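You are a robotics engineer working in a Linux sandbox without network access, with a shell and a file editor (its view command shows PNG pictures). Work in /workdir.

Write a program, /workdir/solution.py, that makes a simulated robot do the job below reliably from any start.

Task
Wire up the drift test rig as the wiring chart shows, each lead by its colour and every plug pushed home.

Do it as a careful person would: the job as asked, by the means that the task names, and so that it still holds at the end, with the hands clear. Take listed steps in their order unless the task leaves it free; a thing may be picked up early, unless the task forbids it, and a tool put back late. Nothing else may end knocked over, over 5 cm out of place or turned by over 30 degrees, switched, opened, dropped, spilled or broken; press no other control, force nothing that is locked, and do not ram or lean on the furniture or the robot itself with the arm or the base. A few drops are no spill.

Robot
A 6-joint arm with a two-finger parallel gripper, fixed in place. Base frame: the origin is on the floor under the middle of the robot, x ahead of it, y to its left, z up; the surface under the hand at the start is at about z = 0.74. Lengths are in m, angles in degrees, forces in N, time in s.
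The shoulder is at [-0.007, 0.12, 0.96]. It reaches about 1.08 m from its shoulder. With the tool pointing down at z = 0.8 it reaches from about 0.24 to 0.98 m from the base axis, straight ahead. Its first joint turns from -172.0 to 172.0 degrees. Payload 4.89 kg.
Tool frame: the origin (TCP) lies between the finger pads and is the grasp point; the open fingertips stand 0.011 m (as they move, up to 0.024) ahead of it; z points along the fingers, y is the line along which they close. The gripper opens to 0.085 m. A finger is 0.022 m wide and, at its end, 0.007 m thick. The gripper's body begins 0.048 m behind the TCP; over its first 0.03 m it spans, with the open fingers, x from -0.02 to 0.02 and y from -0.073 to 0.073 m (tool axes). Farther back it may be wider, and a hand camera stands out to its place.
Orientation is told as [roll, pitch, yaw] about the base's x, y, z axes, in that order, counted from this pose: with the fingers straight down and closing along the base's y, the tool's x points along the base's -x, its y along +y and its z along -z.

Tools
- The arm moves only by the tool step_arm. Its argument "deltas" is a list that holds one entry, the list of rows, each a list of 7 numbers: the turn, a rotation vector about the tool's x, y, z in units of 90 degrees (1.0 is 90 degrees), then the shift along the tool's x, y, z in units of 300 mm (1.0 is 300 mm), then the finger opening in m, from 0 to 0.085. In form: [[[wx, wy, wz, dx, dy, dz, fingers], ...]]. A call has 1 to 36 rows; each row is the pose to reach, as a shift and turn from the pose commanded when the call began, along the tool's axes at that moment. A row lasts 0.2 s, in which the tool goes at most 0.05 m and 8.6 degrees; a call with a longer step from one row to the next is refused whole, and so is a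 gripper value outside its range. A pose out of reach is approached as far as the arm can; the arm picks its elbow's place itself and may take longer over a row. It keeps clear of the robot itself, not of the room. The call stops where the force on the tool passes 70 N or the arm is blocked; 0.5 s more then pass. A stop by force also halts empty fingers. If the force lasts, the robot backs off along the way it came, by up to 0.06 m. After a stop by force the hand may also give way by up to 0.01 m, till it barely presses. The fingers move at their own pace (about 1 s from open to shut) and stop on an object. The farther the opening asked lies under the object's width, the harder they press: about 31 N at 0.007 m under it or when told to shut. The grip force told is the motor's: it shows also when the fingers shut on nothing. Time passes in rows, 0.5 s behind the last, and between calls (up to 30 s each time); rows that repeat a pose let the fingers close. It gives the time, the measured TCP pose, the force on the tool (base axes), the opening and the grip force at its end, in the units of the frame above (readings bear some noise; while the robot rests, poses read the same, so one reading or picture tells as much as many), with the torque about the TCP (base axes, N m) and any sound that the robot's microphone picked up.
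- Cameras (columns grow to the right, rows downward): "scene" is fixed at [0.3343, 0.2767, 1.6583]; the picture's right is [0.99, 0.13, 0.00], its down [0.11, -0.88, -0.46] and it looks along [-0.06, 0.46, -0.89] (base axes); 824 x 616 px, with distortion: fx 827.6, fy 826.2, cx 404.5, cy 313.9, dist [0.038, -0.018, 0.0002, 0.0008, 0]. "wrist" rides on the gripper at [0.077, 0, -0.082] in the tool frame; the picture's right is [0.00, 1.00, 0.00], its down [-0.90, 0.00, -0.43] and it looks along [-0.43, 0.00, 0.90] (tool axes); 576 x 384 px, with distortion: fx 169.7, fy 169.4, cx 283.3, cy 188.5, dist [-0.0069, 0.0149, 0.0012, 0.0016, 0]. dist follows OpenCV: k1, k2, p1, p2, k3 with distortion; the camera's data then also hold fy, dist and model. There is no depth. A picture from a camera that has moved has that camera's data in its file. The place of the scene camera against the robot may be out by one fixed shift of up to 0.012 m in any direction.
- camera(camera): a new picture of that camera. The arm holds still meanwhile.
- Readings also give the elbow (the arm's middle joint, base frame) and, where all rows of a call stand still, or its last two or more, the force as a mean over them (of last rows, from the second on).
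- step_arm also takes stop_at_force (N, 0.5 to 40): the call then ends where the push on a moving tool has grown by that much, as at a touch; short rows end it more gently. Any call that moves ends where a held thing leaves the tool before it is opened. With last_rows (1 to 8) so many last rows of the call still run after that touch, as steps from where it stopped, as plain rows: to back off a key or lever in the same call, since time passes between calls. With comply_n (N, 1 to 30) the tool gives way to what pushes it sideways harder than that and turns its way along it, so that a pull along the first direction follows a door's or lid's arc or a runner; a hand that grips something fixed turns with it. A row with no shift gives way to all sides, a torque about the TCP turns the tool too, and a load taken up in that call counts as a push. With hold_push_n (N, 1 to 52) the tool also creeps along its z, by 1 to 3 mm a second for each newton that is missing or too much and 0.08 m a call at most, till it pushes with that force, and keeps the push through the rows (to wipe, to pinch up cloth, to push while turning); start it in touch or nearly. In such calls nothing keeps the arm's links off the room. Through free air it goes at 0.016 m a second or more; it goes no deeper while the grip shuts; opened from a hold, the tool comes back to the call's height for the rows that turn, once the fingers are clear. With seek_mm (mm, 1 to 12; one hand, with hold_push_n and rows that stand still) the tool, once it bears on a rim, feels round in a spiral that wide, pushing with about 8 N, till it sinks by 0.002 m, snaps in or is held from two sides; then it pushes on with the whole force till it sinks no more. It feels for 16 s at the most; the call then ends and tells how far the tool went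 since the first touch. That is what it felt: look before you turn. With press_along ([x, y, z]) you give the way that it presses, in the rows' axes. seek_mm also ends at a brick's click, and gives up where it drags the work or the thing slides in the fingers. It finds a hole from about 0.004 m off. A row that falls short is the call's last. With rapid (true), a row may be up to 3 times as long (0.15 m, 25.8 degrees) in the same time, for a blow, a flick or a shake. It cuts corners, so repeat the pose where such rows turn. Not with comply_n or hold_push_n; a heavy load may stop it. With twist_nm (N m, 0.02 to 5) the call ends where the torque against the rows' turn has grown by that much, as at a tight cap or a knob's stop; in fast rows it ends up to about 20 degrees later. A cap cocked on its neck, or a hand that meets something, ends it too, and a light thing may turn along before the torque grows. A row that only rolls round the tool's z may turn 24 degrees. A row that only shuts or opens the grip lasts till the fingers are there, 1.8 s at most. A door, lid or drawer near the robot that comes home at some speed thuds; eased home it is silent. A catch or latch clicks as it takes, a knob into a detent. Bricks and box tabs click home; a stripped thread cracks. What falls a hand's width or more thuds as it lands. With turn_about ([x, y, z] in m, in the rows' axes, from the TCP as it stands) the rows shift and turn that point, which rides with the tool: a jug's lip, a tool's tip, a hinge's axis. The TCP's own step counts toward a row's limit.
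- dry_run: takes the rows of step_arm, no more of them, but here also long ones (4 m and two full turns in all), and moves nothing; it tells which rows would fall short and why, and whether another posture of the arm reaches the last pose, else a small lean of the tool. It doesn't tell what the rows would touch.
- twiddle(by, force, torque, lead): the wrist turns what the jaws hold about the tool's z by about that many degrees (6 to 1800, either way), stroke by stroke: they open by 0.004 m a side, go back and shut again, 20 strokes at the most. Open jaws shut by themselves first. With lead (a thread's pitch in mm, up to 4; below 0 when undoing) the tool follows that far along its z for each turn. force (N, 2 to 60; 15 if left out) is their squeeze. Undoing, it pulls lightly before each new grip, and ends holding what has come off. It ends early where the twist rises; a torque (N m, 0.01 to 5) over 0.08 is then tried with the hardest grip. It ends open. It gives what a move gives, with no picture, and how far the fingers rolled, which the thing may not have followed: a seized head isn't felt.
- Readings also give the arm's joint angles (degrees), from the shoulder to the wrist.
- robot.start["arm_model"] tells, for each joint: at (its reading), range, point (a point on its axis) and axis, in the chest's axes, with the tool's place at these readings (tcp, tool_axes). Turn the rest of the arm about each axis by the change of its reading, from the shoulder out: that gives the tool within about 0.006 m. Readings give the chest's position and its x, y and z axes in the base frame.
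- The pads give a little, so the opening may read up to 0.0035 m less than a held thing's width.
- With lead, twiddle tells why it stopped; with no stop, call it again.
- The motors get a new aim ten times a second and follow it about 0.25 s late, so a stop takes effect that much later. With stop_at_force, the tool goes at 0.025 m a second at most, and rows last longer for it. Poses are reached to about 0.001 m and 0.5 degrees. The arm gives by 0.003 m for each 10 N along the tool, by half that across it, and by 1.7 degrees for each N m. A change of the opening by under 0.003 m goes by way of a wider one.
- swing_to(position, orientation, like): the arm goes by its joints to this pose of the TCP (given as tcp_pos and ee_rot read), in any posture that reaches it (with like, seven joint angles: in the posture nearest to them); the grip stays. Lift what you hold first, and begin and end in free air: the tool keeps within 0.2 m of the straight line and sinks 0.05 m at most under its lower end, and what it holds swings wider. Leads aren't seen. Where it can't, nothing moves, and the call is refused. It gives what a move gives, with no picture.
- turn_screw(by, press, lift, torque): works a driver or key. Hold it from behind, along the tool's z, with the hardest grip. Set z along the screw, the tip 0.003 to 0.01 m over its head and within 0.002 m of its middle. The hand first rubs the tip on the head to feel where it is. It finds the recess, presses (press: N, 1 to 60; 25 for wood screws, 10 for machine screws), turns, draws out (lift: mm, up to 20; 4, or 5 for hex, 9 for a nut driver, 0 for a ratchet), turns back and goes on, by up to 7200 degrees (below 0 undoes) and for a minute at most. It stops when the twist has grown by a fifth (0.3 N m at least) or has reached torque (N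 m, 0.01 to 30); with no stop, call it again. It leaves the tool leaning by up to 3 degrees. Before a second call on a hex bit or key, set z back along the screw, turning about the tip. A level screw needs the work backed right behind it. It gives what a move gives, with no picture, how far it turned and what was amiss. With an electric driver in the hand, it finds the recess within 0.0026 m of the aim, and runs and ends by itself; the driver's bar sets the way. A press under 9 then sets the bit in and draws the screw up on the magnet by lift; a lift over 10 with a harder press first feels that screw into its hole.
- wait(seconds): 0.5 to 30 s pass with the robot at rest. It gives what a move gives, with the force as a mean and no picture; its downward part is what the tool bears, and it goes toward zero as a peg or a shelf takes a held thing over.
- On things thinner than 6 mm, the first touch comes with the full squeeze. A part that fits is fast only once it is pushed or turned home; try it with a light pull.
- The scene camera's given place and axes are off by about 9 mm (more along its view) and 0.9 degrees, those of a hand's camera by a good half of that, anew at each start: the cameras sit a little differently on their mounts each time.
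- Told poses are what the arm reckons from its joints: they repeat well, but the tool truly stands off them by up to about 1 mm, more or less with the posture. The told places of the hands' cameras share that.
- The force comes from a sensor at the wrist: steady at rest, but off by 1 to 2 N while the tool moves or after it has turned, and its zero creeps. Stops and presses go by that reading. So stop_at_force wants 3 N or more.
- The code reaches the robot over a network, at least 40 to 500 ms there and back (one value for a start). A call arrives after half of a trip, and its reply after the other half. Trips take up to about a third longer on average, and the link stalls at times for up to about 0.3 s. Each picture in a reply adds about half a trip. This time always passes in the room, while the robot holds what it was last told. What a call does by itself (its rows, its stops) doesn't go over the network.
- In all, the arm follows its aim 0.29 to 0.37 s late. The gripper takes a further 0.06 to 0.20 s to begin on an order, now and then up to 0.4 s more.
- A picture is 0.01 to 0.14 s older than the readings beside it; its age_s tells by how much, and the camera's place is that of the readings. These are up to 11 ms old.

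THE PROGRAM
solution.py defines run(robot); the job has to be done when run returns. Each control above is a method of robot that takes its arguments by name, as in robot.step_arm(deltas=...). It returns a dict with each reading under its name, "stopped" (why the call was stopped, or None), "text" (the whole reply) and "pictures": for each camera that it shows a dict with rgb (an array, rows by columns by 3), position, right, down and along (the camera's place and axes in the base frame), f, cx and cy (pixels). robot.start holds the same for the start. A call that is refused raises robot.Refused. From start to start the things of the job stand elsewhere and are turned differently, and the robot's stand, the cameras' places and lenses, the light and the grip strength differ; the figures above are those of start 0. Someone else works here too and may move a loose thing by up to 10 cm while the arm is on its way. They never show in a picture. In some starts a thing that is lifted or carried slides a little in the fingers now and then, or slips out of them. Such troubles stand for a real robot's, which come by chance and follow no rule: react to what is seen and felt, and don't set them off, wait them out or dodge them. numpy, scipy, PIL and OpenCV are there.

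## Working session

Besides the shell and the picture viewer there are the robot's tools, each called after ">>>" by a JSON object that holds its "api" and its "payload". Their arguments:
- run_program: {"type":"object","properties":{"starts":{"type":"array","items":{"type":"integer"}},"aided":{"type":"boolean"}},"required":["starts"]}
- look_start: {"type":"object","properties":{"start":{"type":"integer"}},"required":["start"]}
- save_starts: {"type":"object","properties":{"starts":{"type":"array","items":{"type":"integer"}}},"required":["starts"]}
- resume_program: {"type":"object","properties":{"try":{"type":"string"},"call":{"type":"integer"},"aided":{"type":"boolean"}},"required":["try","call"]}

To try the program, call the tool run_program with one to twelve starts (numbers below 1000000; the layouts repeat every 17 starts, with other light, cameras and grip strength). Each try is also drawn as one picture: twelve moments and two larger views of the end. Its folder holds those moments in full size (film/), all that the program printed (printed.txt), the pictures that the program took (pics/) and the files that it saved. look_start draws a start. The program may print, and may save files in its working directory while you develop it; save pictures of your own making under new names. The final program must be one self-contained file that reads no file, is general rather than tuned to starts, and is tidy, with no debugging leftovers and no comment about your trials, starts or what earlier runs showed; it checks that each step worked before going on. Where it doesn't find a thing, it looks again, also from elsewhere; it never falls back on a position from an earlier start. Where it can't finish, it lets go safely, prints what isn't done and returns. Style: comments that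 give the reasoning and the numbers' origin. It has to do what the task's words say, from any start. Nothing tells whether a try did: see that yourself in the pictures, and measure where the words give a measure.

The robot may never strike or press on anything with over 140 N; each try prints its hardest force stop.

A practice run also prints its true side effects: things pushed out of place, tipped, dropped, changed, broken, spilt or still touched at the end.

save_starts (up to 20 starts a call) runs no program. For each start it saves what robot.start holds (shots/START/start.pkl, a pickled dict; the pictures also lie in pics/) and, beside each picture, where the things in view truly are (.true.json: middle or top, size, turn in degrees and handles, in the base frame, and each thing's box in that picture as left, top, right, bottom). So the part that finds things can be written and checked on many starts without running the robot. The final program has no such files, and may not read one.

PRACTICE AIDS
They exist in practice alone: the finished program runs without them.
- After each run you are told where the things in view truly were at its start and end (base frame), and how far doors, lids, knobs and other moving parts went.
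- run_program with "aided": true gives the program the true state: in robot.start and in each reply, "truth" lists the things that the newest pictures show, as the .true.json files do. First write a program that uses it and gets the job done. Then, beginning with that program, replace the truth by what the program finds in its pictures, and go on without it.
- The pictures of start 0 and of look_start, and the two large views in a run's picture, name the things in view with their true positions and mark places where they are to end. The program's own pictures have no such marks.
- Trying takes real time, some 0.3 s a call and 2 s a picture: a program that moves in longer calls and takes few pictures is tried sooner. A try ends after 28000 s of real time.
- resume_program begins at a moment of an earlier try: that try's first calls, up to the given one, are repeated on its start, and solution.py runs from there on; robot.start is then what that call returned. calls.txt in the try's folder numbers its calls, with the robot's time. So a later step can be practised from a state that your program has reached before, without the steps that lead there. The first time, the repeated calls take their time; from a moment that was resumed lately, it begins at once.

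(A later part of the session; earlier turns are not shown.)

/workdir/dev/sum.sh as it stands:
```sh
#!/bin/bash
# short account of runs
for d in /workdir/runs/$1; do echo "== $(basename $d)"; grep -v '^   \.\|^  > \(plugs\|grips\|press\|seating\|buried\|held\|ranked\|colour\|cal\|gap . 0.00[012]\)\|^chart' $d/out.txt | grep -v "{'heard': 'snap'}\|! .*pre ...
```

>>> {"api": "run_program", "payload": {"starts": [51,53,55,56,60,62,65,67], "aided": true}}

```text
start 51: the program ran to its end; ended at 559 s after 338 calls; force stops 0; side effects: none; picture: runs/014_start51/film.png
truly, at the start (base frame, m): red lead middle [0.238, 0.657, 0.744]; red plug middle [0.283, 0.717, 0.747], turned -56.0 degrees; red plug middle [0.314, 0.672, 0.746], turned -61.0 degrees; yellow lead middle [0.391, 0.518, 0.743]; yellow plug middle [0.433, 0.581, 0.746], turned -52.0 degrees; yellow plug middle [0.461, 0.545, 0.746], turned -52.0 degrees; blue lead middle [0.218, 0.703, 0.745]; blue plug middle [0.227, 0.779, 0.746], turned -24.0 degrees; blue plug middle [0.267, 0.756, 0.746], turned -24.0 degrees; black lead middle [0.288, 0.577, 0.743]; black plug middle [0.333, 0.634, 0.746], turned -57.0 degrees; black plug middle [0.358, 0.596, 0.746], turned -57.0 degrees; blue mailer front wall middle [0.616, 0.26, 0.741], turned to 0.0 degrees (shut 90.0, open 0.0); blue mailer left front ear middle [0.541, 0.337, 0.741], turned to -0.0 degrees (shut 90.0, open 0.0); blue mailer right front ear middle [0.693, 0.184, 0.741], turned to -0.0 degrees (shut 90.0, open 0.0); blue mailer middle [0.677, 0.321, 0.741], turned -45.0 degrees
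truly, at the end (base frame, m): red lead middle [0.339, 0.804, 0.864]; red plug middle [0.368, 0.771, 0.796], turned 135.0 degrees; red plug middle [0.306, 0.832, 0.796], turned 135.0 degrees; yellow lead middle [0.366, 0.78, 0.865]; yellow plug middle [0.393, 0.745, 0.796], turned 136.0 degrees; yellow plug middle [0.332, 0.807, 0.796], turned 135.0 degrees; blue lead middle [0.454, 0.691, 0.864]; blue plug middle [0.483, 0.656, 0.796], turned 135.0 degrees; blue plug middle [0.419, 0.72, 0.796], turned 136.0 degrees; black lead middle [0.489, 0.659, 0.861]; black plug middle [0.525, 0.614, 0.798], turned 135.0 degrees; black plug middle [0.444, 0.694, 0.798], turned 136.0 degrees; blue mailer left inner wall middle [0.535, 0.463, 0.741], turned to -0.0 degrees (shut 90.0, open 0.0); blue mailer left wall top middle [0.562, 0.436, 0.741], turned to -0.0 degrees (shut 90.0, open 0.0); blue mailer left outer wall middle [0.59, 0.409, 0.741], turned to -0.0 degrees (shut 90.0, open 0.0); wiring chart middle [0.534, 0.906, 0.873], turned -43.0 degrees
truly, parts that move: blue mailer front wall turns from 90 (shut) to 0 (open) degrees: 0 at the start, 0 to 0 on the way, 0 at the end; blue mailer left front ear turns from 90 (shut) to 0 (open) degrees: -0 at the start, -0 to -0 on the way, -0 at the end; blue mailer right front ear turns from 90 (shut) to 0 (open) degrees: -0 at the start, -0 to -0 on the way, -0 at the end; blue mailer left inner wall turns from 90 (shut) to 0 (open) degrees: -0 at the start, -0 to -0 on the way, -0 at the end; blue mailer left wall top turns from 90 (shut) to 0 (open) degrees: -0 at the start, -0 to -0 on the way, -0 at the end; blue mailer left outer wall turns from 90 (shut) to 0 (open) degrees: -0 at the start, -0 to -0 on the way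, -0 at the end; blue mailer left back ear turns from 90 (shut) to 0 (open) degrees: 0 at the start, 0 to 0 on the way, 0 at the end

start 53: the program ran to its end; ended at 994 s after 609 calls; force stops 0; side effects: none; picture: runs/014_start53/film.png
truly, at the start (base frame, m): red lead middle [0.318, 0.569, 0.743]; red plug middle [0.353, 0.634, 0.746], turned -46.0 degrees; red plug middle [0.385, 0.601, 0.746], turned -46.0 degrees; yellow lead middle [0.421, 0.396, 0.743]; yellow plug middle [0.444, 0.467, 0.746], turned -36.0 degrees; yellow plug middle [0.481, 0.44, 0.746], turned -36.0 degrees; blue lead middle [0.261, 0.606, 0.743]; blue plug middle [0.269, 0.68, 0.746], turned -24.0 degrees; blue plug middle [0.311, 0.662, 0.746], turned -24.0 degrees; black lead middle [0.386, 0.517, 0.743]; black plug middle [0.42, 0.581, 0.746], turned -46.0 degrees; black plug middle [0.452, 0.548, 0.746], turned -46.0 degrees; blue mailer front wall middle [0.687, 0.189, 0.741], turned to 0.0 degrees (shut 90.0, open 0.0); blue mailer left front ear middle [0.611, 0.266, 0.741], turned to -0.0 degrees (shut 90.0, open 0.0); blue mailer right front ear middle [0.764, 0.114, 0.741], turned to -0.0 degrees (shut 90.0, open 0.0); blue mailer middle [0.748, 0.25, 0.741], turned -45.0 degrees
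truly, at the end (base frame, m): red lead middle [0.411, 0.734, 0.864]; red plug middle [0.438, 0.7, 0.796], turned 135.0 degrees; red plug middle [0.377, 0.761, 0.796], turned 136.0 degrees; yellow lead middle [0.493, 0.685, 0.852]; yellow plug middle [0.464, 0.675, 0.797], turned 46.0 degrees; yellow plug middle [0.47, 0.651, 0.796], turned 55.0 degrees; blue lead middle [0.542, 0.636, 0.85]; blue plug middle [0.554, 0.585, 0.796], turned 136.0 degrees; blue plug middle [0.49, 0.649, 0.796], turned 140.0 degrees; black lead middle [0.559, 0.588, 0.855]; black plug middle [0.515, 0.623, 0.798], turned 137.0 degrees; black plug middle [0.595, 0.544, 0.798], turned 134.0 degrees; blue mailer left inner wall middle [0.606, 0.392, 0.741], turned to -0.0 degrees (shut 90.0, open 0.0); blue mailer left wall top middle [0.633, 0.365, 0.741], turned to -0.0 degrees (shut 90.0, open 0.0); blue mailer left outer wall middle [0.66, 0.338, 0.741], turned to -0.0 degrees (shut 90.0, open 0.0); blue mailer left front ear middle [0.611, 0.266, 0.741], turned to -0.0 degrees (shut 90.0, open 0.0)
truly, parts that move: blue mailer front wall turns from 90 (shut) to 0 (open) degrees: 0 at the start, 0 to 0 on the way, 0 at the end; blue mailer left front ear turns from 90 (shut) to 0 (open) degrees: -0 at the start, -0 to -0 on the way, -0 at the end; blue mailer right front ear turns from 90 (shut) to 0 (open) degrees: -0 at the start, -0 to -0 on the way, -0 at the end; blue mailer left inner wall turns from 90 (shut) to 0 (open) degrees: -0 at the start, -0 to -0 on the way, -0 at the end; blue mailer left wall top turns from 90 (shut) to 0 (open) degrees: -0 at the start, -0 to -0 on the way, -0 at the end; blue mailer left outer wall turns from 90 (shut) to 0 (open) degrees: -0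 at the start, -0 to -0 on the way, -0 at the end; door lever turns from 0 (shut) to 40 (open) degrees: -0 at the start, -0 to -0 on the way, -0 at the end; blue mailer left back ear turns from 90 (shut) to 0 (open) degrees: 0 at the start, 0 to 0 on the way, 0 at the end

start 55: the program ran to its end; ended at 793 s after 417 calls; force stops 0; side effects: none; picture: runs/014_start55/film.png
truly, at the start (base frame, m): red lead middle [0.444, 0.567, 0.743]; red plug middle [0.501, 0.614, 0.746], turned -68.0 degrees; red plug middle [0.518, 0.572, 0.746], turned -68.0 degrees; yellow lead middle [0.599, 0.451, 0.743]; yellow plug middle [0.648, 0.508, 0.746], turned -59.0 degrees; yellow plug middle [0.672, 0.468, 0.746], turned -59.0 degrees; blue lead middle [0.37, 0.691, 0.743]; blue plug middle [0.43, 0.736, 0.746], turned -71.0 degrees; blue plug middle [0.444, 0.692, 0.746], turned -71.0 degrees; black lead middle [0.518, 0.479, 0.743]; black plug middle [0.551, 0.544, 0.746], turned -45.0 degrees; black plug middle [0.584, 0.511, 0.746], turned -45.0 degrees; door middle [-0.122, 0.475, 0.999], turned to 0.0 degrees (shut 0.0, open 100.0); door lever middle [0.082, 0.679, 1.021], turned to -0.0 degrees (shut 0.0, open 40.0)
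truly, at the end (base frame, m): red lead middle [0.553, 0.735, 0.864]; red plug middle [0.58, 0.7, 0.796], turned 135.0 degrees; red plug middle [0.518, 0.762, 0.796], turned 134.0 degrees; yellow lead middle [0.577, 0.707, 0.865]; yellow plug middle [0.605, 0.674, 0.796], turned 135.0 degrees; yellow plug middle [0.544, 0.736, 0.795], turned 135.0 degrees; blue lead middle [0.659, 0.612, 0.863]; blue plug middle [0.631, 0.649, 0.796], turned -44.0 degrees; blue plug middle [0.695, 0.585, 0.796], turned -45.0 degrees; black lead middle [0.7, 0.586, 0.862]; black plug middle [0.737, 0.543, 0.798], turned 135.0 degrees; black plug middle [0.656, 0.624, 0.798], turned 135.0 degrees; blue mailer left inner wall middle [0.748, 0.392, 0.741], turned to -0.0 degrees (shut 90.0, open 0.0); blue mailer left wall top middle [0.774, 0.365, 0.741], turned to -0.0 degrees (shut 90.0, open 0.0); blue mailer left outer wall middle [0.802, 0.338, 0.741], turned to -0.0 degrees (shut 90.0, open 0.0); blue mailer left front ear middle [0.753, 0.266, 0.741], turned to -0.0 degrees (shut 90.0, open 0.0)
truly, parts that move: door turns from 0 (shut) to 100 (open) degrees: 0 at the start, 0 to 0 on the way, 0 at the end; door lever turns from 0 (shut) to 40 (open) degrees: -0 at the start, -0 to -0 on the way, -0 at the end; blue mailer left inner wall turns from 90 (shut) to 0 (open) degrees: -0 at the start, -0 to -0 on the way, -0 at the end; blue mailer left wall top turns from 90 (shut) to 0 (open) degrees: -0 at the start, -0 to -0 on the way, -0 at the end; blue mailer left outer wall turns from 90 (shut) to 0 (open) degrees: -0 at the start, -0 to -0 on the way, -0 at the end; blue mailer left front ear turns from 90 (shut) to 0 (open) degrees: -0 at the start, -0 to -0 on the way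, -0 at the end; blue mailer left back ear turns from 90 (shut) to 0 (open) degrees: 0 at the start, 0 to 0 on the way, 0 at the end

start 56: the program ran to its end; ended at 773 s after 438 calls; force stops 0; side effects: none; picture: runs/014_start56/film.png
truly, at the start (base frame, m): red lead middle [0.422, 0.516, 0.743]; red plug middle [0.456, 0.582, 0.746], turned -45.0 degrees; red plug middle [0.489, 0.549, 0.746], turned -45.0 degrees; yellow lead middle [0.604, 0.401, 0.743]; yellow plug middle [0.631, 0.471, 0.746], turned -39.0 degrees; yellow plug middle [0.666, 0.442, 0.746], turned -39.0 degrees; blue lead middle [0.375, 0.609, 0.743]; blue plug middle [0.409, 0.675, 0.746], turned -45.0 degrees; blue plug middle [0.442, 0.642, 0.746], turned -45.0 degrees; black lead middle [0.495, 0.493, 0.743]; black plug middle [0.536, 0.554, 0.746], turned -53.0 degrees; black plug middle [0.563, 0.517, 0.746], turned -53.0 degrees; blue mailer left front ear middle [0.718, 0.231, 0.741], turned to -0.0 degrees (shut 90.0, open 0.0); blue mailer left inner wall middle [0.712, 0.357, 0.741], turned to -0.0 degrees (shut 90.0, open 0.0); blue mailer left wall top middle [0.739, 0.33, 0.741], turned to -0.0 degrees (shut 90.0, open 0.0)
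truly, at the end (base frame, m): red lead middle [0.516, 0.697, 0.864]; red plug middle [0.544, 0.665, 0.796], turned 136.0 degrees; red plug middle [0.483, 0.726, 0.796], turned 135.0 degrees; yellow lead middle [0.543, 0.674, 0.864]; yellow plug middle [0.57, 0.639, 0.796], turned 135.0 degrees; yellow plug middle [0.509, 0.701, 0.796], turned 135.0 degrees; blue lead middle [0.63, 0.585, 0.864]; blue plug middle [0.66, 0.549, 0.796], turned 135.0 degrees; blue plug middle [0.595, 0.614, 0.796], turned 134.0 degrees; black lead middle [0.665, 0.552, 0.862]; black plug middle [0.701, 0.508, 0.798], turned 135.0 degrees; black plug middle [0.621, 0.588, 0.798], turned 135.0 degrees; blue mailer left inner wall middle [0.712, 0.357, 0.741], turned to -0.0 degrees (shut 90.0, open 0.0); blue mailer left wall top middle [0.739, 0.33, 0.741], turned to -0.0 degrees (shut 90.0, open 0.0); blue mailer left outer wall middle [0.767, 0.303, 0.741], turned to -0.0 degrees (shut 90.0, open 0.0); wiring chart middle [0.687, 0.807, 0.873], turned -45.0 degrees
truly, parts that move: blue mailer left front ear turns from 90 (shut) to 0 (open) degrees: -0 at the start, -0 to -0 on the way, -0 at the end; blue mailer left inner wall turns from 90 (shut) to 0 (open) degrees: -0 at the start, -0 to -0 on the way, -0 at the end; blue mailer left wall top turns from 90 (shut) to 0 (open) degrees: -0 at the start, -0 to -0 on the way, -0 at the end; blue mailer left outer wall turns from 90 (shut) to 0 (open) degrees: -0 at the start, -0 to -0 on the way, -0 at the end; blue mailer left lid wing turns from 90 (shut) to 0 (open) degrees: 0 at the start, 0 to 0 on the way, 0 at the end; blue mailer left back ear turns from 90 (shut) to 0 (open) degrees: 0 at the start, 0 to 0 on the way, 0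 at the end; blue mailer tuck flap turns from 90 (shut) to 0 (open) degrees: -0 at the start, -0 to -0 on the way, -0 at the end; blue mailer lid turns from 90 (shut) to 0 (open) degrees: -0 at the start, -0 to -0 on the way, -0 at the end

start 60: the program ran to its end; ended at 845 s after 405 calls; force stops 0; side effects: none; picture: runs/014_start60/film.png
truly, at the start (base frame, m): red lead middle [0.32, 0.611, 0.743]; red plug middle [0.358, 0.675, 0.746], turned -48.0 degrees; red plug middle [0.389, 0.641, 0.746], turned -48.0 degrees; yellow lead middle [0.373, 0.429, 0.742]; yellow plug middle [0.405, 0.497, 0.746], turned -43.0 degrees; yellow plug middle [0.439, 0.466, 0.746], turned -43.0 degrees; blue lead middle [0.208, 0.674, 0.743]; blue plug middle [0.258, 0.729, 0.746], turned -60.0 degrees; blue plug middle [0.281, 0.689, 0.746], turned -60.0 degrees; black lead middle [0.406, 0.531, 0.743]; black plug middle [0.44, 0.588, 0.746], turned -38.0 degrees; black plug middle [0.476, 0.56, 0.746], turned -38.0 degrees
truly, at the end (base frame, m): red lead middle [0.375, 0.769, 0.864]; red plug middle [0.403, 0.735, 0.796], turned 135.0 degrees; red plug middle [0.341, 0.797, 0.796], turned 135.0 degrees; yellow lead middle [0.419, 0.657, 0.757]; yellow plug middle [0.364, 0.7, 0.746], turned -45.0 degrees; yellow plug middle [0.375, 0.711, 0.749], turned 125.0 degrees; blue lead middle [0.489, 0.655, 0.864]; blue plug middle [0.518, 0.62, 0.796], turned 135.0 degrees; blue plug middle [0.454, 0.684, 0.796], turned 135.0 degrees; black lead middle [0.529, 0.62, 0.86]; black plug middle [0.56, 0.579, 0.798], turned 135.0 degrees; black plug middle [0.479, 0.659, 0.798], turned 135.0 degrees; blue mailer left inner wall middle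 [0.571, 0.428, 0.741], turned to -0.0 degrees (shut 90.0, open 0.0); blue mailer left wall top middle [0.598, 0.401, 0.741], turned to -0.0 degrees (shut 90.0, open 0.0); blue mailer left outer wall middle [0.625, 0.373, 0.741], turned to -0.0 degrees (shut 90.0, open 0.0); blue mailer left front ear middle [0.576, 0.301, 0.741], turned to -0.0 degrees (shut 90.0, open 0.0)
truly, parts that move: blue mailer left inner wall turns from 90 (shut) to 0 (open) degrees: -0 at the start, -0 to -0 on the way, -0 at the end; blue mailer left wall top turns from 90 (shut) to 0 (open) degrees: -0 at the start, -0 to -0 on the way, -0 at the end; blue mailer left outer wall turns from 90 (shut) to 0 (open) degrees: -0 at the start, -0 to -0 on the way, -0 at the end; blue mailer left back ear turns from 90 (shut) to 0 (open) degrees: 0 at the start, 0 to 0 on the way, 0 at the end; blue mailer left lid wing turns from 90 (shut) to 0 (open) degrees: 0 at the start, 0 to 0 on the way, 0 at the end; blue mailer left front ear turns from 90 (shut) to 0 (open) degrees: -0 at the start, -0 to -0 on the way, -0 at the end; blue mailer lid turns from 90 (shut) to 0 (open) degrees: -0 at the start, -0 to -0 on the way, -0 at the end

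start 62: the program ran to its end; ended at 576 s after 356 calls; force stops 0; side effects: none; picture: runs/014_start62/film.png
truly, at the start (base frame, m): red lead middle [0.415, 0.553, 0.743]; red plug middle [0.445, 0.621, 0.746], turned -42.0 degrees; red plug middle [0.48, 0.591, 0.746], turned -42.0 degrees; yellow lead middle [0.48, 0.425, 0.743]; yellow plug middle [0.536, 0.475, 0.746], turned -66.0 degrees; yellow plug middle [0.554, 0.433, 0.746], turned -66.0 degrees; blue lead middle [0.288, 0.64, 0.743]; blue plug middle [0.341, 0.693, 0.746], turned -62.0 degrees; blue plug middle [0.362, 0.652, 0.746], turned -62.0 degrees; black lead middle [0.509, 0.488, 0.743]; black plug middle [0.538, 0.545, 0.746], turned -31.0 degrees; black plug middle [0.578, 0.521, 0.746], turned -31.0 degrees; door lever middle [0.012, 0.679, 1.021], turned to -0.0 degrees (shut 0.0, open 40.0); door middle [-0.192, 0.475, 0.999], turned to 0.0 degrees (shut 0.0, open 100.0)
truly, at the end (base frame, m): red lead middle [0.483, 0.736, 0.864]; red plug middle [0.509, 0.7, 0.796], turned 135.0 degrees; red plug middle [0.448, 0.762, 0.796], turned 134.0 degrees; yellow lead middle [0.508, 0.709, 0.864]; yellow plug middle [0.534, 0.674, 0.796], turned 135.0 degrees; yellow plug middle [0.473, 0.736, 0.796], turned 135.0 degrees; blue lead middle [0.595, 0.62, 0.864]; blue plug middle [0.624, 0.585, 0.796], turned 135.0 degrees; blue plug middle [0.56, 0.649, 0.796], turned 134.0 degrees; black lead middle [0.62, 0.59, 0.86]; black plug middle [0.585, 0.624, 0.798], turned -45.0 degrees; black plug middle [0.667, 0.544, 0.799], turned -44.0 degrees; blue mailer left inner wall middle [0.677, 0.392, 0.741], turned to -0.0 degrees (shut 90.0, open 0.0); blue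 mailer left wall top middle [0.704, 0.365, 0.741], turned to -0.0 degrees (shut 90.0, open 0.0); blue mailer left outer wall middle [0.731, 0.338, 0.741], turned to -0.0 degrees (shut 90.0, open 0.0); wiring chart middle [0.679, 0.826, 0.873], turned -48.0 degrees
truly, parts that move: door lever turns from 0 (shut) to 40 (open) degrees: -0 at the start, -0 to -0 on the way, -0 at the end; door turns from 0 (shut) to 100 (open) degrees: 0 at the start, 0 to 0 on the way, 0 at the end; blue mailer left inner wall turns from 90 (shut) to 0 (open) degrees: -0 at the start, -0 to -0 on the way, -0 at the end; blue mailer left wall top turns from 90 (shut) to 0 (open) degrees: -0 at the start, -0 to -0 on the way, -0 at the end; blue mailer left outer wall turns from 90 (shut) to 0 (open) degrees: -0 at the start, -0 to -0 on the way, -0 at the end; blue mailer left back ear turns from 90 (shut) to 0 (open) degrees: 0 at the start, 0 to 0 on the way, 0 at the end; blue mailer left front ear turns from 90 (shut) to 0 (open) degrees: -0 at the start, -0 to -0 on the way, -0 at the end; blue mailer left lid wing turns from 90 (shut) to 0 (open) degrees: 0 at the start, 0 to 0 on the way, 0 at the end

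start 65: the program ran to its end; ended at 631 s after 344 calls; force stops 0; side effects: none; picture: runs/014_start65/film.png
truly, at the start (base frame, m): red lead middle [0.424, 0.567, 0.743]; red plug middle [0.464, 0.631, 0.746], turned -50.0 degrees; red plug middle [0.494, 0.596, 0.746], turned -50.0 degrees; yellow lead middle [0.542, 0.476, 0.743]; yellow plug middle [0.595, 0.53, 0.746], turned -62.0 degrees; yellow plug middle [0.616, 0.489, 0.746], turned -62.0 degrees; blue lead middle [0.345, 0.605, 0.743]; blue plug middle [0.385, 0.668, 0.746], turned -50.0 degrees; blue plug middle [0.415, 0.633, 0.746], turned -50.0 degrees; black lead middle [0.491, 0.515, 0.743]; black plug middle [0.527, 0.579, 0.746], turned -48.0 degrees; black plug middle [0.558, 0.544, 0.746], turned -48.0 degrees; blue mailer left front ear middle [0.717, 0.301, 0.741], turned to -0.0 degrees (shut 90.0, open 0.0); blue mailer front wall middle [0.793, 0.225, 0.741], turned to 0.0 degrees (shut 90.0, open 0.0); blue mailer left outer wall middle [0.766, 0.374, 0.741], turned to -0.0 degrees (shut 90.0, open 0.0); blue mailer right front ear middle [0.87, 0.149, 0.741], turned to -0.0 degrees (shut 90.0, open 0.0)
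truly, at the end (base frame, m): red lead middle [0.518, 0.771, 0.864]; red plug middle [0.544, 0.736, 0.796], turned 135.0 degrees; red plug middle [0.483, 0.797, 0.796], turned 134.0 degrees; yellow lead middle [0.543, 0.745, 0.864]; yellow plug middle [0.57, 0.71, 0.796], turned 135.0 degrees; yellow plug middle [0.508, 0.772, 0.796], turned 135.0 degrees; blue lead middle [0.631, 0.656, 0.864]; blue plug middle [0.66, 0.62, 0.796], turned 135.0 degrees; blue plug middle [0.595, 0.684, 0.796], turned 135.0 degrees; black lead middle [0.664, 0.621, 0.862]; black plug middle [0.701, 0.578, 0.798], turned 135.0 degrees; black plug middle [0.621, 0.659, 0.798], turned 135.0 degrees; blue mailer left inner wall middle [0.712, 0.428, 0.741], turned to -0.0 degrees (shut 90.0, open 0.0); blue mailer left wall top middle [0.739, 0.401, 0.741], turned to -0.0 degrees (shut 90.0, open 0.0); blue mailer left outer wall middle [0.766, 0.374, 0.741], turned to -0.0 degrees (shut 90.0, open 0.0); blue mailer left front ear middle [0.717, 0.301, 0.741], turned to -0.0 degrees (shut 90.0, open 0.0)
truly, parts that move: blue mailer left front ear turns from 90 (shut) to 0 (open) degrees: -0 at the start, -0 to -0 on the way, -0 at the end; blue mailer front wall turns from 90 (shut) to 0 (open) degrees: 0 at the start, 0 to 0 on the way, 0 at the end; blue mailer left outer wall turns from 90 (shut) to 0 (open) degrees: -0 at the start, -0 to -0 on the way, -0 at the end; blue mailer right front ear turns from 90 (shut) to 0 (open) degrees: -0 at the start, -0 to -0 on the way, -0 at the end; blue mailer left inner wall turns from 90 (shut) to 0 (open) degrees: -0 at the start, -0 to -0 on the way, -0 at the end; blue mailer left wall top turns from 90 (shut) to 0 (open) degrees: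 -0 at the start, -0 to -0 on the way, -0 at the end; door lever turns from 0 (shut) to 40 (open) degrees: -0 at the start, -0 to -0 on the way, -0 at the end; blue mailer left back ear turns from 90 (shut) to 0 (open) degrees: 0 at the start, 0 to 0 on the way, 0 at the end

start 67: the program ran to its end; ended at 767 s after 397 calls; force stops 0; side effects: none; picture: runs/014_start67/film.png
truly, at the start (base frame, m): red lead middle [0.379, 0.53, 0.743]; red plug middle [0.409, 0.598, 0.746], turned -41.0 degrees; red plug middle [0.443, 0.568, 0.746], turned -41.0 degrees; yellow lead middle [0.519, 0.405, 0.743]; yellow plug middle [0.544, 0.476, 0.746], turned -38.0 degrees; yellow plug middle [0.581, 0.447, 0.746], turned -38.0 degrees; blue lead middle [0.275, 0.643, 0.743]; blue plug middle [0.306, 0.711, 0.746], turned -42.0 degrees; blue plug middle [0.34, 0.68, 0.746], turned -42.0 degrees; black lead middle [0.402, 0.447, 0.743]; black plug middle [0.447, 0.504, 0.746], turned -57.0 degrees; black plug middle [0.472, 0.466, 0.746], turned -57.0 degrees; blue mailer left front ear middle [0.647, 0.231, 0.741], turned to -0.0 degrees (shut 90.0, open 0.0); blue mailer left inner wall middle [0.642, 0.357, 0.741], turned to -0.0 degrees (shut 90.0, open 0.0); blue mailer left wall top middle [0.668, 0.33, 0.741], turned to -0.0 degrees (shut 90.0, open 0.0); blue mailer left outer wall middle [0.696, 0.303, 0.741], turned to -0.0 degrees (shut 90.0, open 0.0)
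truly, at the end (base frame, m): red lead middle [0.447, 0.699, 0.864]; red plug middle [0.474, 0.665, 0.796], turned 135.0 degrees; red plug middle [0.412, 0.726, 0.796], turned 135.0 degrees; yellow lead middle [0.473, 0.675, 0.864]; yellow plug middle [0.499, 0.639, 0.796], turned 135.0 degrees; yellow plug middle [0.438, 0.701, 0.796], turned 133.0 degrees; blue lead middle [0.561, 0.586, 0.863]; blue plug middle [0.589, 0.55, 0.796], turned 135.0 degrees; blue plug middle [0.525, 0.614, 0.796], turned 135.0 degrees; black lead middle [0.586, 0.544, 0.854]; black plug middle [0.631, 0.508, 0.798], turned -46.0 degrees; black plug middle [0.55, 0.588, 0.798], turned -45.0 degrees; blue mailer left inner wall middle [0.642, 0.357, 0.741], turned to -0.0 degrees (shut 90.0, open 0.0); blue mailer left wall top middle [0.668, 0.33, 0.741], turned to -0.0 degrees (shut 90.0, open 0.0); blue mailer left outer wall middle [0.696, 0.303, 0.741], turned to -0.0 degrees (shut 90.0, open 0.0); wiring chart middle [0.649, 0.799, 0.873], turned -43.0 degrees
truly, parts that move: blue mailer left front ear turns from 90 (shut) to 0 (open) degrees: -0 at the start, -0 to -0 on the way, -0 at the end; blue mailer left inner wall turns from 90 (shut) to 0 (open) degrees: -0 at the start, -0 to -0 on the way, -0 at the end; blue mailer left wall top turns from 90 (shut) to 0 (open) degrees: -0 at the start, -0 to -0 on the way, -0 at the end; blue mailer left outer wall turns from 90 (shut) to 0 (open) degrees: -0 at the start, -0 to -0 on the way, -0 at the end; blue mailer left back ear turns from 90 (shut) to 0 (open) degrees: 0 at the start, 0 to 0 on the way, 0 at the end; blue mailer left lid wing turns from 90 (shut) to 0 (open) degrees: 0 at the start, 0 to 0 on the way,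 0 at the end; door lever turns from 0 (shut) to 40 (open) degrees: -0 at the start, -0 to -0 on the way, -0 at the end
```

```bash
cd /workdir; dev/sum.sh '014*' | grep -v "thud\|has left"
```

```text
== 014_start51
 hov1; OK yellow L 2; 
INJECT slip yellow begun [-26. -36.  59.]
 hov3; OK yellow Y;  hov1; OK black PS 5 V; 
INJECT slip black begun [ -40. -195.   59.]
INJECT slip black begun [ -40. -240.   58.]
 hov0; OK black L 5 V;  hov1; OK blue OUT;  hov2; OK blue L 3;  hov1; OK red L 1;  hov3; OK red X; 
done: all eight plugs are home, as the chart shows
real 618 cpu 52
== 014_start53
 hov1; OK red L 1;  hov1; OK red X;  hov1; OK blue L 3;  hov1; OK blue OUT; 
INJECT slip yellow first [-104. -180.  169.]
INJECT slip black first [ -73. -169.  188.]
INJECT slip yellow first [ -66. -121.   79.]
 hov1; OK black PS 5 V; 
trying again: from near by, no black plug can be gripped where one was seen
trying again: from near by, no black plug can be gripped where one was seen
trying again: from near by, no black plug can be gripped where one was seen
trying again: from near by, no black plug can be gripped where one was seen
 hov4;  hov7;  hov1; OK black L 5 V; 
  ! #352 pick<plug_in F[0.0, -0.7, 0.3] w0.0181 guard 
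trying again: the fingers met something beside the yellow plug
trying again: from near by, no yellow plug can be gripped where one was seen
  ! #397 pick<plug_in F[0.0, -0.6, 0.8] w0.0185 guard 
trying again: the fingers met something beside the yellow plug
  ! #422 pick<plug_in F[-0.4, -0.1, 0.6] w0.0185 guard 
trying again: the fingers met something beside the yellow plug
  ! #447 pick<plug_in F[0.0, -0.2, 1.3] w0.0181 guard 
trying again: the fingers met something beside the yellow plug
 hov3;  hov2; OK yellow L 2; 
  ! #533 pick<plug_in F[3.3, -4.5, 3.6] w0.0273 guard 
trying again: the fingers met something beside the yellow plug
  ! #572 pick<plug_in F[0.9, -4.8, 5.8] w0.0212 guard 
trying again: the fingers met something beside the yellow plug
no loose plug can be seen and gripped from any side
not done: no plug is home in Y
real 1055 cpu 138
== 014_start55
 hov1; OK red L 1; 
INJECT slide red -18 [-0.0015  0.     -0.0022]
 hov16;  hov23;  hov20;  hov34;  hovC; 
trying again: the red plug does not snap into X
INJECT slip red begun [-26.  -0.  59.]
 hov2; OK red X; 
INJECT slip blue first [-109. -120.  162.]
 hov15;  hov20;  hov12;  hov25;  hovC; 
trying again: the blue plug does not snap into L 3
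  ! #217 put_down<free_hand F[1.0, 0.0, 1.7] w0.0122 the force on the tool changed by as much as was ask 
 hov1; OK yellow Y;  hov2; OK yellow L 2;  hov1; OK black L 5 V;  hov1; OK black PS 5 V;  hov2; OK blue L 3;  hov2; OK blue OUT; 
done: all eight plugs are home, as the chart shows
real 844 cpu 60
== 014_start56
 hov3; OK yellow L 2; 
INJECT slide yellow -9 [-0.0003  0.      0.0012]
 hov9;  hov13;  hov4;  hov17;  hov1; OK yellow Y;  hov8;  hov12;  hov3;  hov16;  hov1; OK red X; 
INJECT slide red -18 [ 0.0019 -0.     -0.0016]
 hov16;  hov21;  hov15;  hov29;  hov14;  hov24;  hov26;  hov24;  hov25; 
trying again: the red plug does not find the hole of L 1
INJECT slide blue -21 [ 0.0029 -0.     -0.0006]
 hov21;  hov26;  hov20;  hov32;  hov18;  hov28;  hov28;  hov25;  hov25; 
trying again: the blue plug does not find the hole of OUT
 hov2; OK red L 1;  hov1; OK black L 5 V;  hov2; OK black PS 5 V;  hov4;  hov8;  hov1; OK blue OUT;  hov1; OK blue L 3; 
done: all eight plugs are home, as the chart shows
real 927 cpu 49
== 014_start60
 hov1; OK red L 1;  hov1; OK red X; 
INJECT slip yellow first [-65. -36.  80.]
INJECT slip blue first [ -90. -251.  165.]
 hov3; OK black PS 5 V;  hov3; OK black L 5 V; 
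INJECT slip blue first [-109. -194.  165.]
 hov3; OK blue OUT;  hov3;  hov7;  hov2; OK blue L 3; 
  ! #291 pick<plug_in F[-0.2, -0.2, 1.1] w0.0185 guard 
trying again: the fingers met something beside the yellow plug
  ! #310 pick<plug_in F[-0.4, 0.4, 1.2] w0.0178 guard 
trying again: the fingers met something beside the yellow plug
  ! #329 pick<plug_in F[0.3, 0.2, 1.4] w0.0178 guard 
trying again: the fingers met something beside the yellow plug
  ! #348 pick<plug_in F[0.1, 0.6, 0.3] w0.0185 guard 
trying again: the fingers met something beside the yellow plug
trying again: from near by, no yellow plug can be gripped where one was seen
no loose plug can be seen and gripped from any side
not done: no plug is home in Y, L 2
real 870 cpu 98
== 014_start62
  ! #31 bad<move F[-0.2, 0.3, 0.4] w0.0 the held thing left the tool; the commanded pose is 
INJECT slip yellow first [ -71. -272.  183.]
 hov1; OK blue OUT;  hov1; OK blue L 3;  hov1; OK red X; 
  ! #146 move<carry F[-0.6, 0.1, -0.5] w0.0 the held thing left the tool; the commanded pose is  
 hov4; OK red L 1; 
INJECT slip yellow first [-65. -36.  79.]
  ! #220 pick<plug_in F[0.1, 0.4, 0.4] w0.0244 guard 
trying again: the fingers met something beside the black plug
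INJECT slide black -7 [ 0.0022 -0.     -0.002 ]
 hov11; OK black PS 5 V;  hov1; OK black L 5 V;  hov0; OK yellow L 2;  hov3; OK yellow Y; 
done: all eight plugs are home, as the chart shows
real 664 cpu 64
== 014_start65
 hov4; OK blue OUT;  hov1; OK blue L 3;  hov1; OK red L 1;  hov2; OK red X; 
INJECT slip yellow first [ -70. -272.  189.]
INJECT slide yellow 16 [-0.0028  0.      0.0006]
 hov15;  hov11;  hov18;  hov8;  hovC; OK yellow L 2; 
INJECT slip yellow begun [  0. -37.  58.]
 hov1; OK yellow Y;  hov2; OK black L 5 V;  hov1; OK black PS 5 V; 
done: all eight plugs are home, as the chart shows
real 684 cpu 39
== 014_start67
 hov5; OK yellow L 2;  hov2; OK yellow Y; 
INJECT slip blue first [-62.  11. 109.]
INJECT slip red first [-27.  -0.  65.]
 hov5;  hov9;  hov1; OK blue OUT;  hov1; OK blue L 3; 
INJECT slip black first [ -96. -193.  170.]
trying again: the fingers shut to 0.0168 m, not on a plug's flats
trying again: the fingers shut to 0.0165 m, not on a plug's flats
 hov1; OK black L 5 V;  hov2; OK black PS 5 V;  hov1; OK red L 1;  hov3; OK red X; 
done: all eight plugs are home, as the chart shows
real 840 cpu 82
```

```bash
cd /workdir && wc -l src/*.py && cat src/a_base.py src/b_arm.py
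```

```text
   93 src/a_base.py
  132 src/b_arm.py
  201 src/c_rig.py
  215 src/d_plug.py
  146 src/e_plan.py
  521 src/f_job.py
 1308 total
"""Wire up the drift test rig as its chart shows.

The sockets face up and the plugs lie flat, so each plug is pinched with the hand leaning along it;
half a turn of the wrist then points the pin down while the hand stays on the robot's side of the
rig, away from the chart. A lead is springy and keeps its U: with one plug in, the other hangs pin
down in front of the rig, where it is found and pinched in the same way.

Once the rig is found, everything is told in the rig's frame: the origin is on the bench under the
leftmost socket, x points to the chart, y to the left and z up. Metres, degrees and newtons.
"""
import itertools
from collections import namedtuple

import cv2
import numpy as np
from scipy.optimize import least_squares
from scipy.spatial.transform import Rotation

# ---------------------------------------------------------------------------------------------
# The things' make, measured in rectified pictures of the wrist camera.

BENCH_Z = 0.74   # base frame, from the robot's description; the sockets' fit corrects it
TOP = 0.046      # height of the devices' tops over the bench
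SOCKET_NAMES = ("stick jig X", "stick jig Y", "logger 1", "logger 2", "logger 3", "logger 5 V",
                "trigger jig OUT", "power supply 5 V")
SOCKETS = np.array([[0.0, -y, TOP] for y in (0, 0.036, 0.087, 0.123, 0.159, 0.195, 0.25, 0.309)])
# The rig from above, as rectangles: x from, x to, y from, y to, RGB.
RIG_PAINT = ((-0.021, 0.069, -0.060, 0.018, (125, 160, 100)),    # stick jig
             (-0.021, 0.069, -0.216, -0.068, (220, 220, 215)),   # logger
             (0.035, 0.063, -0.206, -0.077, (45, 55, 45)),       # its display
             (-0.021, 0.069, -0.276, -0.224, (235, 155, 70)),    # trigger jig
             (-0.021, 0.069, -0.334, -0.284, (160, 165, 170)))   # power supply
# The chart leans back. Its rectangles run up the sheet, then to the left of the sheet's middle.
CHART_LEAN, CHART_HALF_WIDTH, CHART_HEIGHT = 28.5, 0.21, 0.265
CHART_PAINT = ((0.163, 0.255, 0.106, 0.190, (120, 145, 100)),
               (0.163, 0.255, -0.132, -0.075, (215, 140, 65)),
               (0.163, 0.255, -0.196, -0.140, (145, 145, 150)))
# Its terminals are drawn in the sockets' order, each as a dot in the colour of its lead.
CHART_DOTS = np.array([[0.178, y, 0.0] for y in
                       (0.169, 0.13, 0.074, 0.035, -0.004, -0.044, -0.103, -0.168)])
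COLOURS = ("red", "yellow", "blue", "black")
HALF_WIDTH, HALF_LENGTH = 0.006, 0.011    # of a plug's square body
RELIEF = 0.011                            # length of the cone between body and cable
PIN = {"red": 0.014, "yellow": 0.014, "blue": 0.014, "black": 0.0095}

# The gripper, from the robot's description.
OPEN, AJAR, NARROW = 0.085, 0.024, 0.018      # the last two leave a plug 6 and 3 mm a side
CAMERA_AT = np.array([0.077, 0.0, -0.082])
PAD_CORNER = np.array([-0.011, 0.0, 0.024])   # of the nearly shut fingertips, away from the camera
DOWN = np.diag([-1.0, 1.0, -1.0])             # the tool's axes at zero roll, pitch and yaw
X, Y, Z = np.eye(3)


class Trouble(Exception):
    """A step did not work; the text says what was seen or felt."""


# ---------------------------------------------------------------------------------------------
# Geometry

def unit(v):
    return v / (np.linalg.norm(v, axis=-1, keepdims=True) + 1e-12)


def turn(axis, degrees):
    return Rotation.from_rotvec(np.asarray(axis) * degrees, degrees=True).as_matrix()


def wrap(degrees):
    return (degrees + 180.0) % 360.0 - 180.0


def angle_between(axes_a, axes_b):
    return np.degrees(Rotation.from_matrix(axes_a.T @ axes_b).magnitude())


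def ramp(value, zero_at, one_at):
    return np.clip((value - zero_at) / (one_at - zero_at), 0.0, 1.0)


def grid(*ticks):
    return np.stack(np.meshgrid(*ticks, indexing="ij"), axis=-1)


def attitude(yaw, roll, lean):
    """The tool's axes. A positive lean raises the camera; at no roll the fingers close level."""
    return turn(Z, yaw) @ turn(X, roll) @ turn(Y, lean) @ DOWN


def attitude_angles(axes):
    return Rotation.from_matrix(axes @ DOWN).as_euler("ZXY", degrees=True)


# ---------------------------------------------------------------------------------------------
# The arm

LEAST_ELBOW = 14   # a straighter elbow has to swing fast for the last few mm of reach


class Arm:
    """Moves the tool to poses that are told in a frame of choice, minding the joints' ranges."""

    def __init__(self, robot):
        self.robot = robot
        self.reading = robot.start
        self.sounds = ""   # what the microphone has picked up since this was last cleared
        self.grip = min(OPEN, robot.start["gripper_width"])
        self.origin, self.frame = np.zeros(3), np.eye(3)
        model = robot.start["arm_model"]
        point = np.array(model["point"])
        self.ranges = np.array(model["range"])
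        self.foot = np.array(robot.start["chest position"]) + point[0]
        self.upper_arm = np.linalg.norm(np.cross(point[3] - point[1], model["axis"][1]))
        self.forearm = np.linalg.norm(np.cross(point[4] - point[3], model["axis"][1]))
        self.wrist_aside = (point[6] - point[0]) @ model["axis"][1]
        self.wrist_link = (point[4] - point[6]) @ model["axis"][5]
        self.hand_length = (model["tcp"] - point[5]) @ model["axis"][6]

    @property
    def place(self):
        return (self.reading["tcp_pos"] - self.origin) @ self.frame

    @property
    def axes(self):
        told = Rotation.from_euler("xyz", self.reading["ee_rot"], degrees=True).as_matrix()
        return self.frame.T @ told @ DOWN

    @property
    def force(self):
        return np.array(self.reading.get("mean force", self.reading["contact_force"])) @ self.frame

    @property
    def width(self):
        return self.reading["gripper_width"]

    @property
    def last_joint(self):
        return self.reading["joint angles"][6]

    def joints(self, place, axes):
        """The joint angles for a pose, with the elbow up and the wrist as at the start."""
        across, _, ahead = (self.frame @ axes).T
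        wrist = self.origin + self.frame @ place - self.hand_length * ahead - self.foot
        aside = min(1.0, self.wrist_aside / np.hypot(wrist[0], wrist[1]))
        swivel = np.arctan2(wrist[1], wrist[0]) - np.arcsin(aside)
        out = np.array([np.cos(swivel), np.sin(swivel), 0.0])
        hinge = np.array([-out[1], out[0], 0.0])
        link = unit(np.cross(hinge, ahead))
        end = wrist + self.wrist_link * link
        reach, height = end @ out, end[2]
        a, b = self.upper_arm, self.forearm
        elbow = np.arccos(np.clip((reach ** 2 + height ** 2 - a * a - b * b) / (2 * a * b), -1, 1))
        shoulder = np.arctan2(reach, height) - np.arctan2(b * np.sin(elbow), a + b * np.cos(elbow))
        nod = shoulder + elbow + np.arctan2(-link[2], -link @ out)
        twist = np.arctan2(np.cross(link, across) @ ahead, link @ across)
        return np.degrees([swivel, shoulder, 0.0, elbow, nod, np.arccos(hinge @ ahead), twist])

    def reaches(self, place, axes):
        """Whether every joint stays 1.5 degrees short of its ends (the third is a dummy)."""
        joints = self.joints(place, axes)
        spare = np.minimum(joints - self.ranges[:, 0], self.ranges[:, 1] - joints)
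        return np.delete(spare, 2).min() > 1.5 and joints[3] > LEAST_ELBOW

    def drawn_in(self, place, axes):
        """The place, drawn toward the robot as far as needed to keep the elbow bent."""
        inward = unit(((self.foot - self.origin) @ self.frame - place) * (1, 1, 0))
        for _ in range(50):
            if self.joints(place, axes)[3] > LEAST_ELBOW:
                break
            place = place + 0.003 * inward
        return place

    def eased(self, place, axes, twist):
        """The axes, rolled as far as needed to keep the last joint on the side where twist lies."""
        needed = twist + wrap(self.joints(place, axes)[6] - twist)
        allowed = np.clip(needed, self.ranges[6, 0] + 1.5, self.ranges[6, 1] - 1.5)
        return axes @ turn(Z, allowed - needed)

    def rows(self, way, step, turn_step):
        """Poses along straight lines; the yaw goes round the way that the last joint allows."""
        rows, place, axes = [], self.place, self.axes
        for goal, goal_axes in way:
            joints, angles = self.joints(place, axes), attitude_angles(axes)
            joint_change = self.joints(goal, goal_axes) - joints
            change = attitude_angles(goal_axes) - angles
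            yaw_by_joints = joint_change[0] - joint_change[6]
            change[0] = yaw_by_joints + wrap(change[0] - yaw_by_joints)
            count = int(max(np.linalg.norm(goal - place) / step,
                            np.linalg.norm(change) / turn_step)) + 1
            for part in np.arange(1, count + 1) / count:
                at = place + part * (goal - place)
                turned = self.eased(at, attitude(*(angles + part * change)),
                                    joints[6] + part * joint_change[6])
                rows.append((self.drawn_in(at, turned), turned))
            place, axes = rows[-1]
        return rows

    def step(self, deltas, **options):
        self.reading = self.robot.step_arm(deltas=[deltas], **options)
        self.sounds += str(self.reading.get("heard", ""))

    def go(self, *way, grip=None, step=0.035, turn_step=7.0, rest=0, **options):
        """Go through the poses (place, axes). Returns why the arm did not get there, or None."""
        if grip is not None:
            self.grip = grip
        rows = self.rows(way, step, turn_step)
        rows += rows[-1:] * rest
        for first in range(0, len(rows), 36):
            place, axes = self.place, self.axes
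            deltas = [np.r_[Rotation.from_matrix(axes.T @ row_axes).as_rotvec(degrees=True) / 90,
                            (at - place) @ axes / 0.3, self.grip].tolist()
                      for at, row_axes in rows[first:first + 36]]
            self.step(deltas, **options)
            if self.reading["stopped"]:
                return self.reading["stopped"]
        return "out of reach" if np.linalg.norm(self.place - rows[-1][0]) > 0.01 else None

    def shift(self, by, **options):
        return self.go((self.place + by, self.axes), **options)

    def fingers(self, opening):
        self.grip = opening
        self.step([[0.0] * 6 + [opening]])
```

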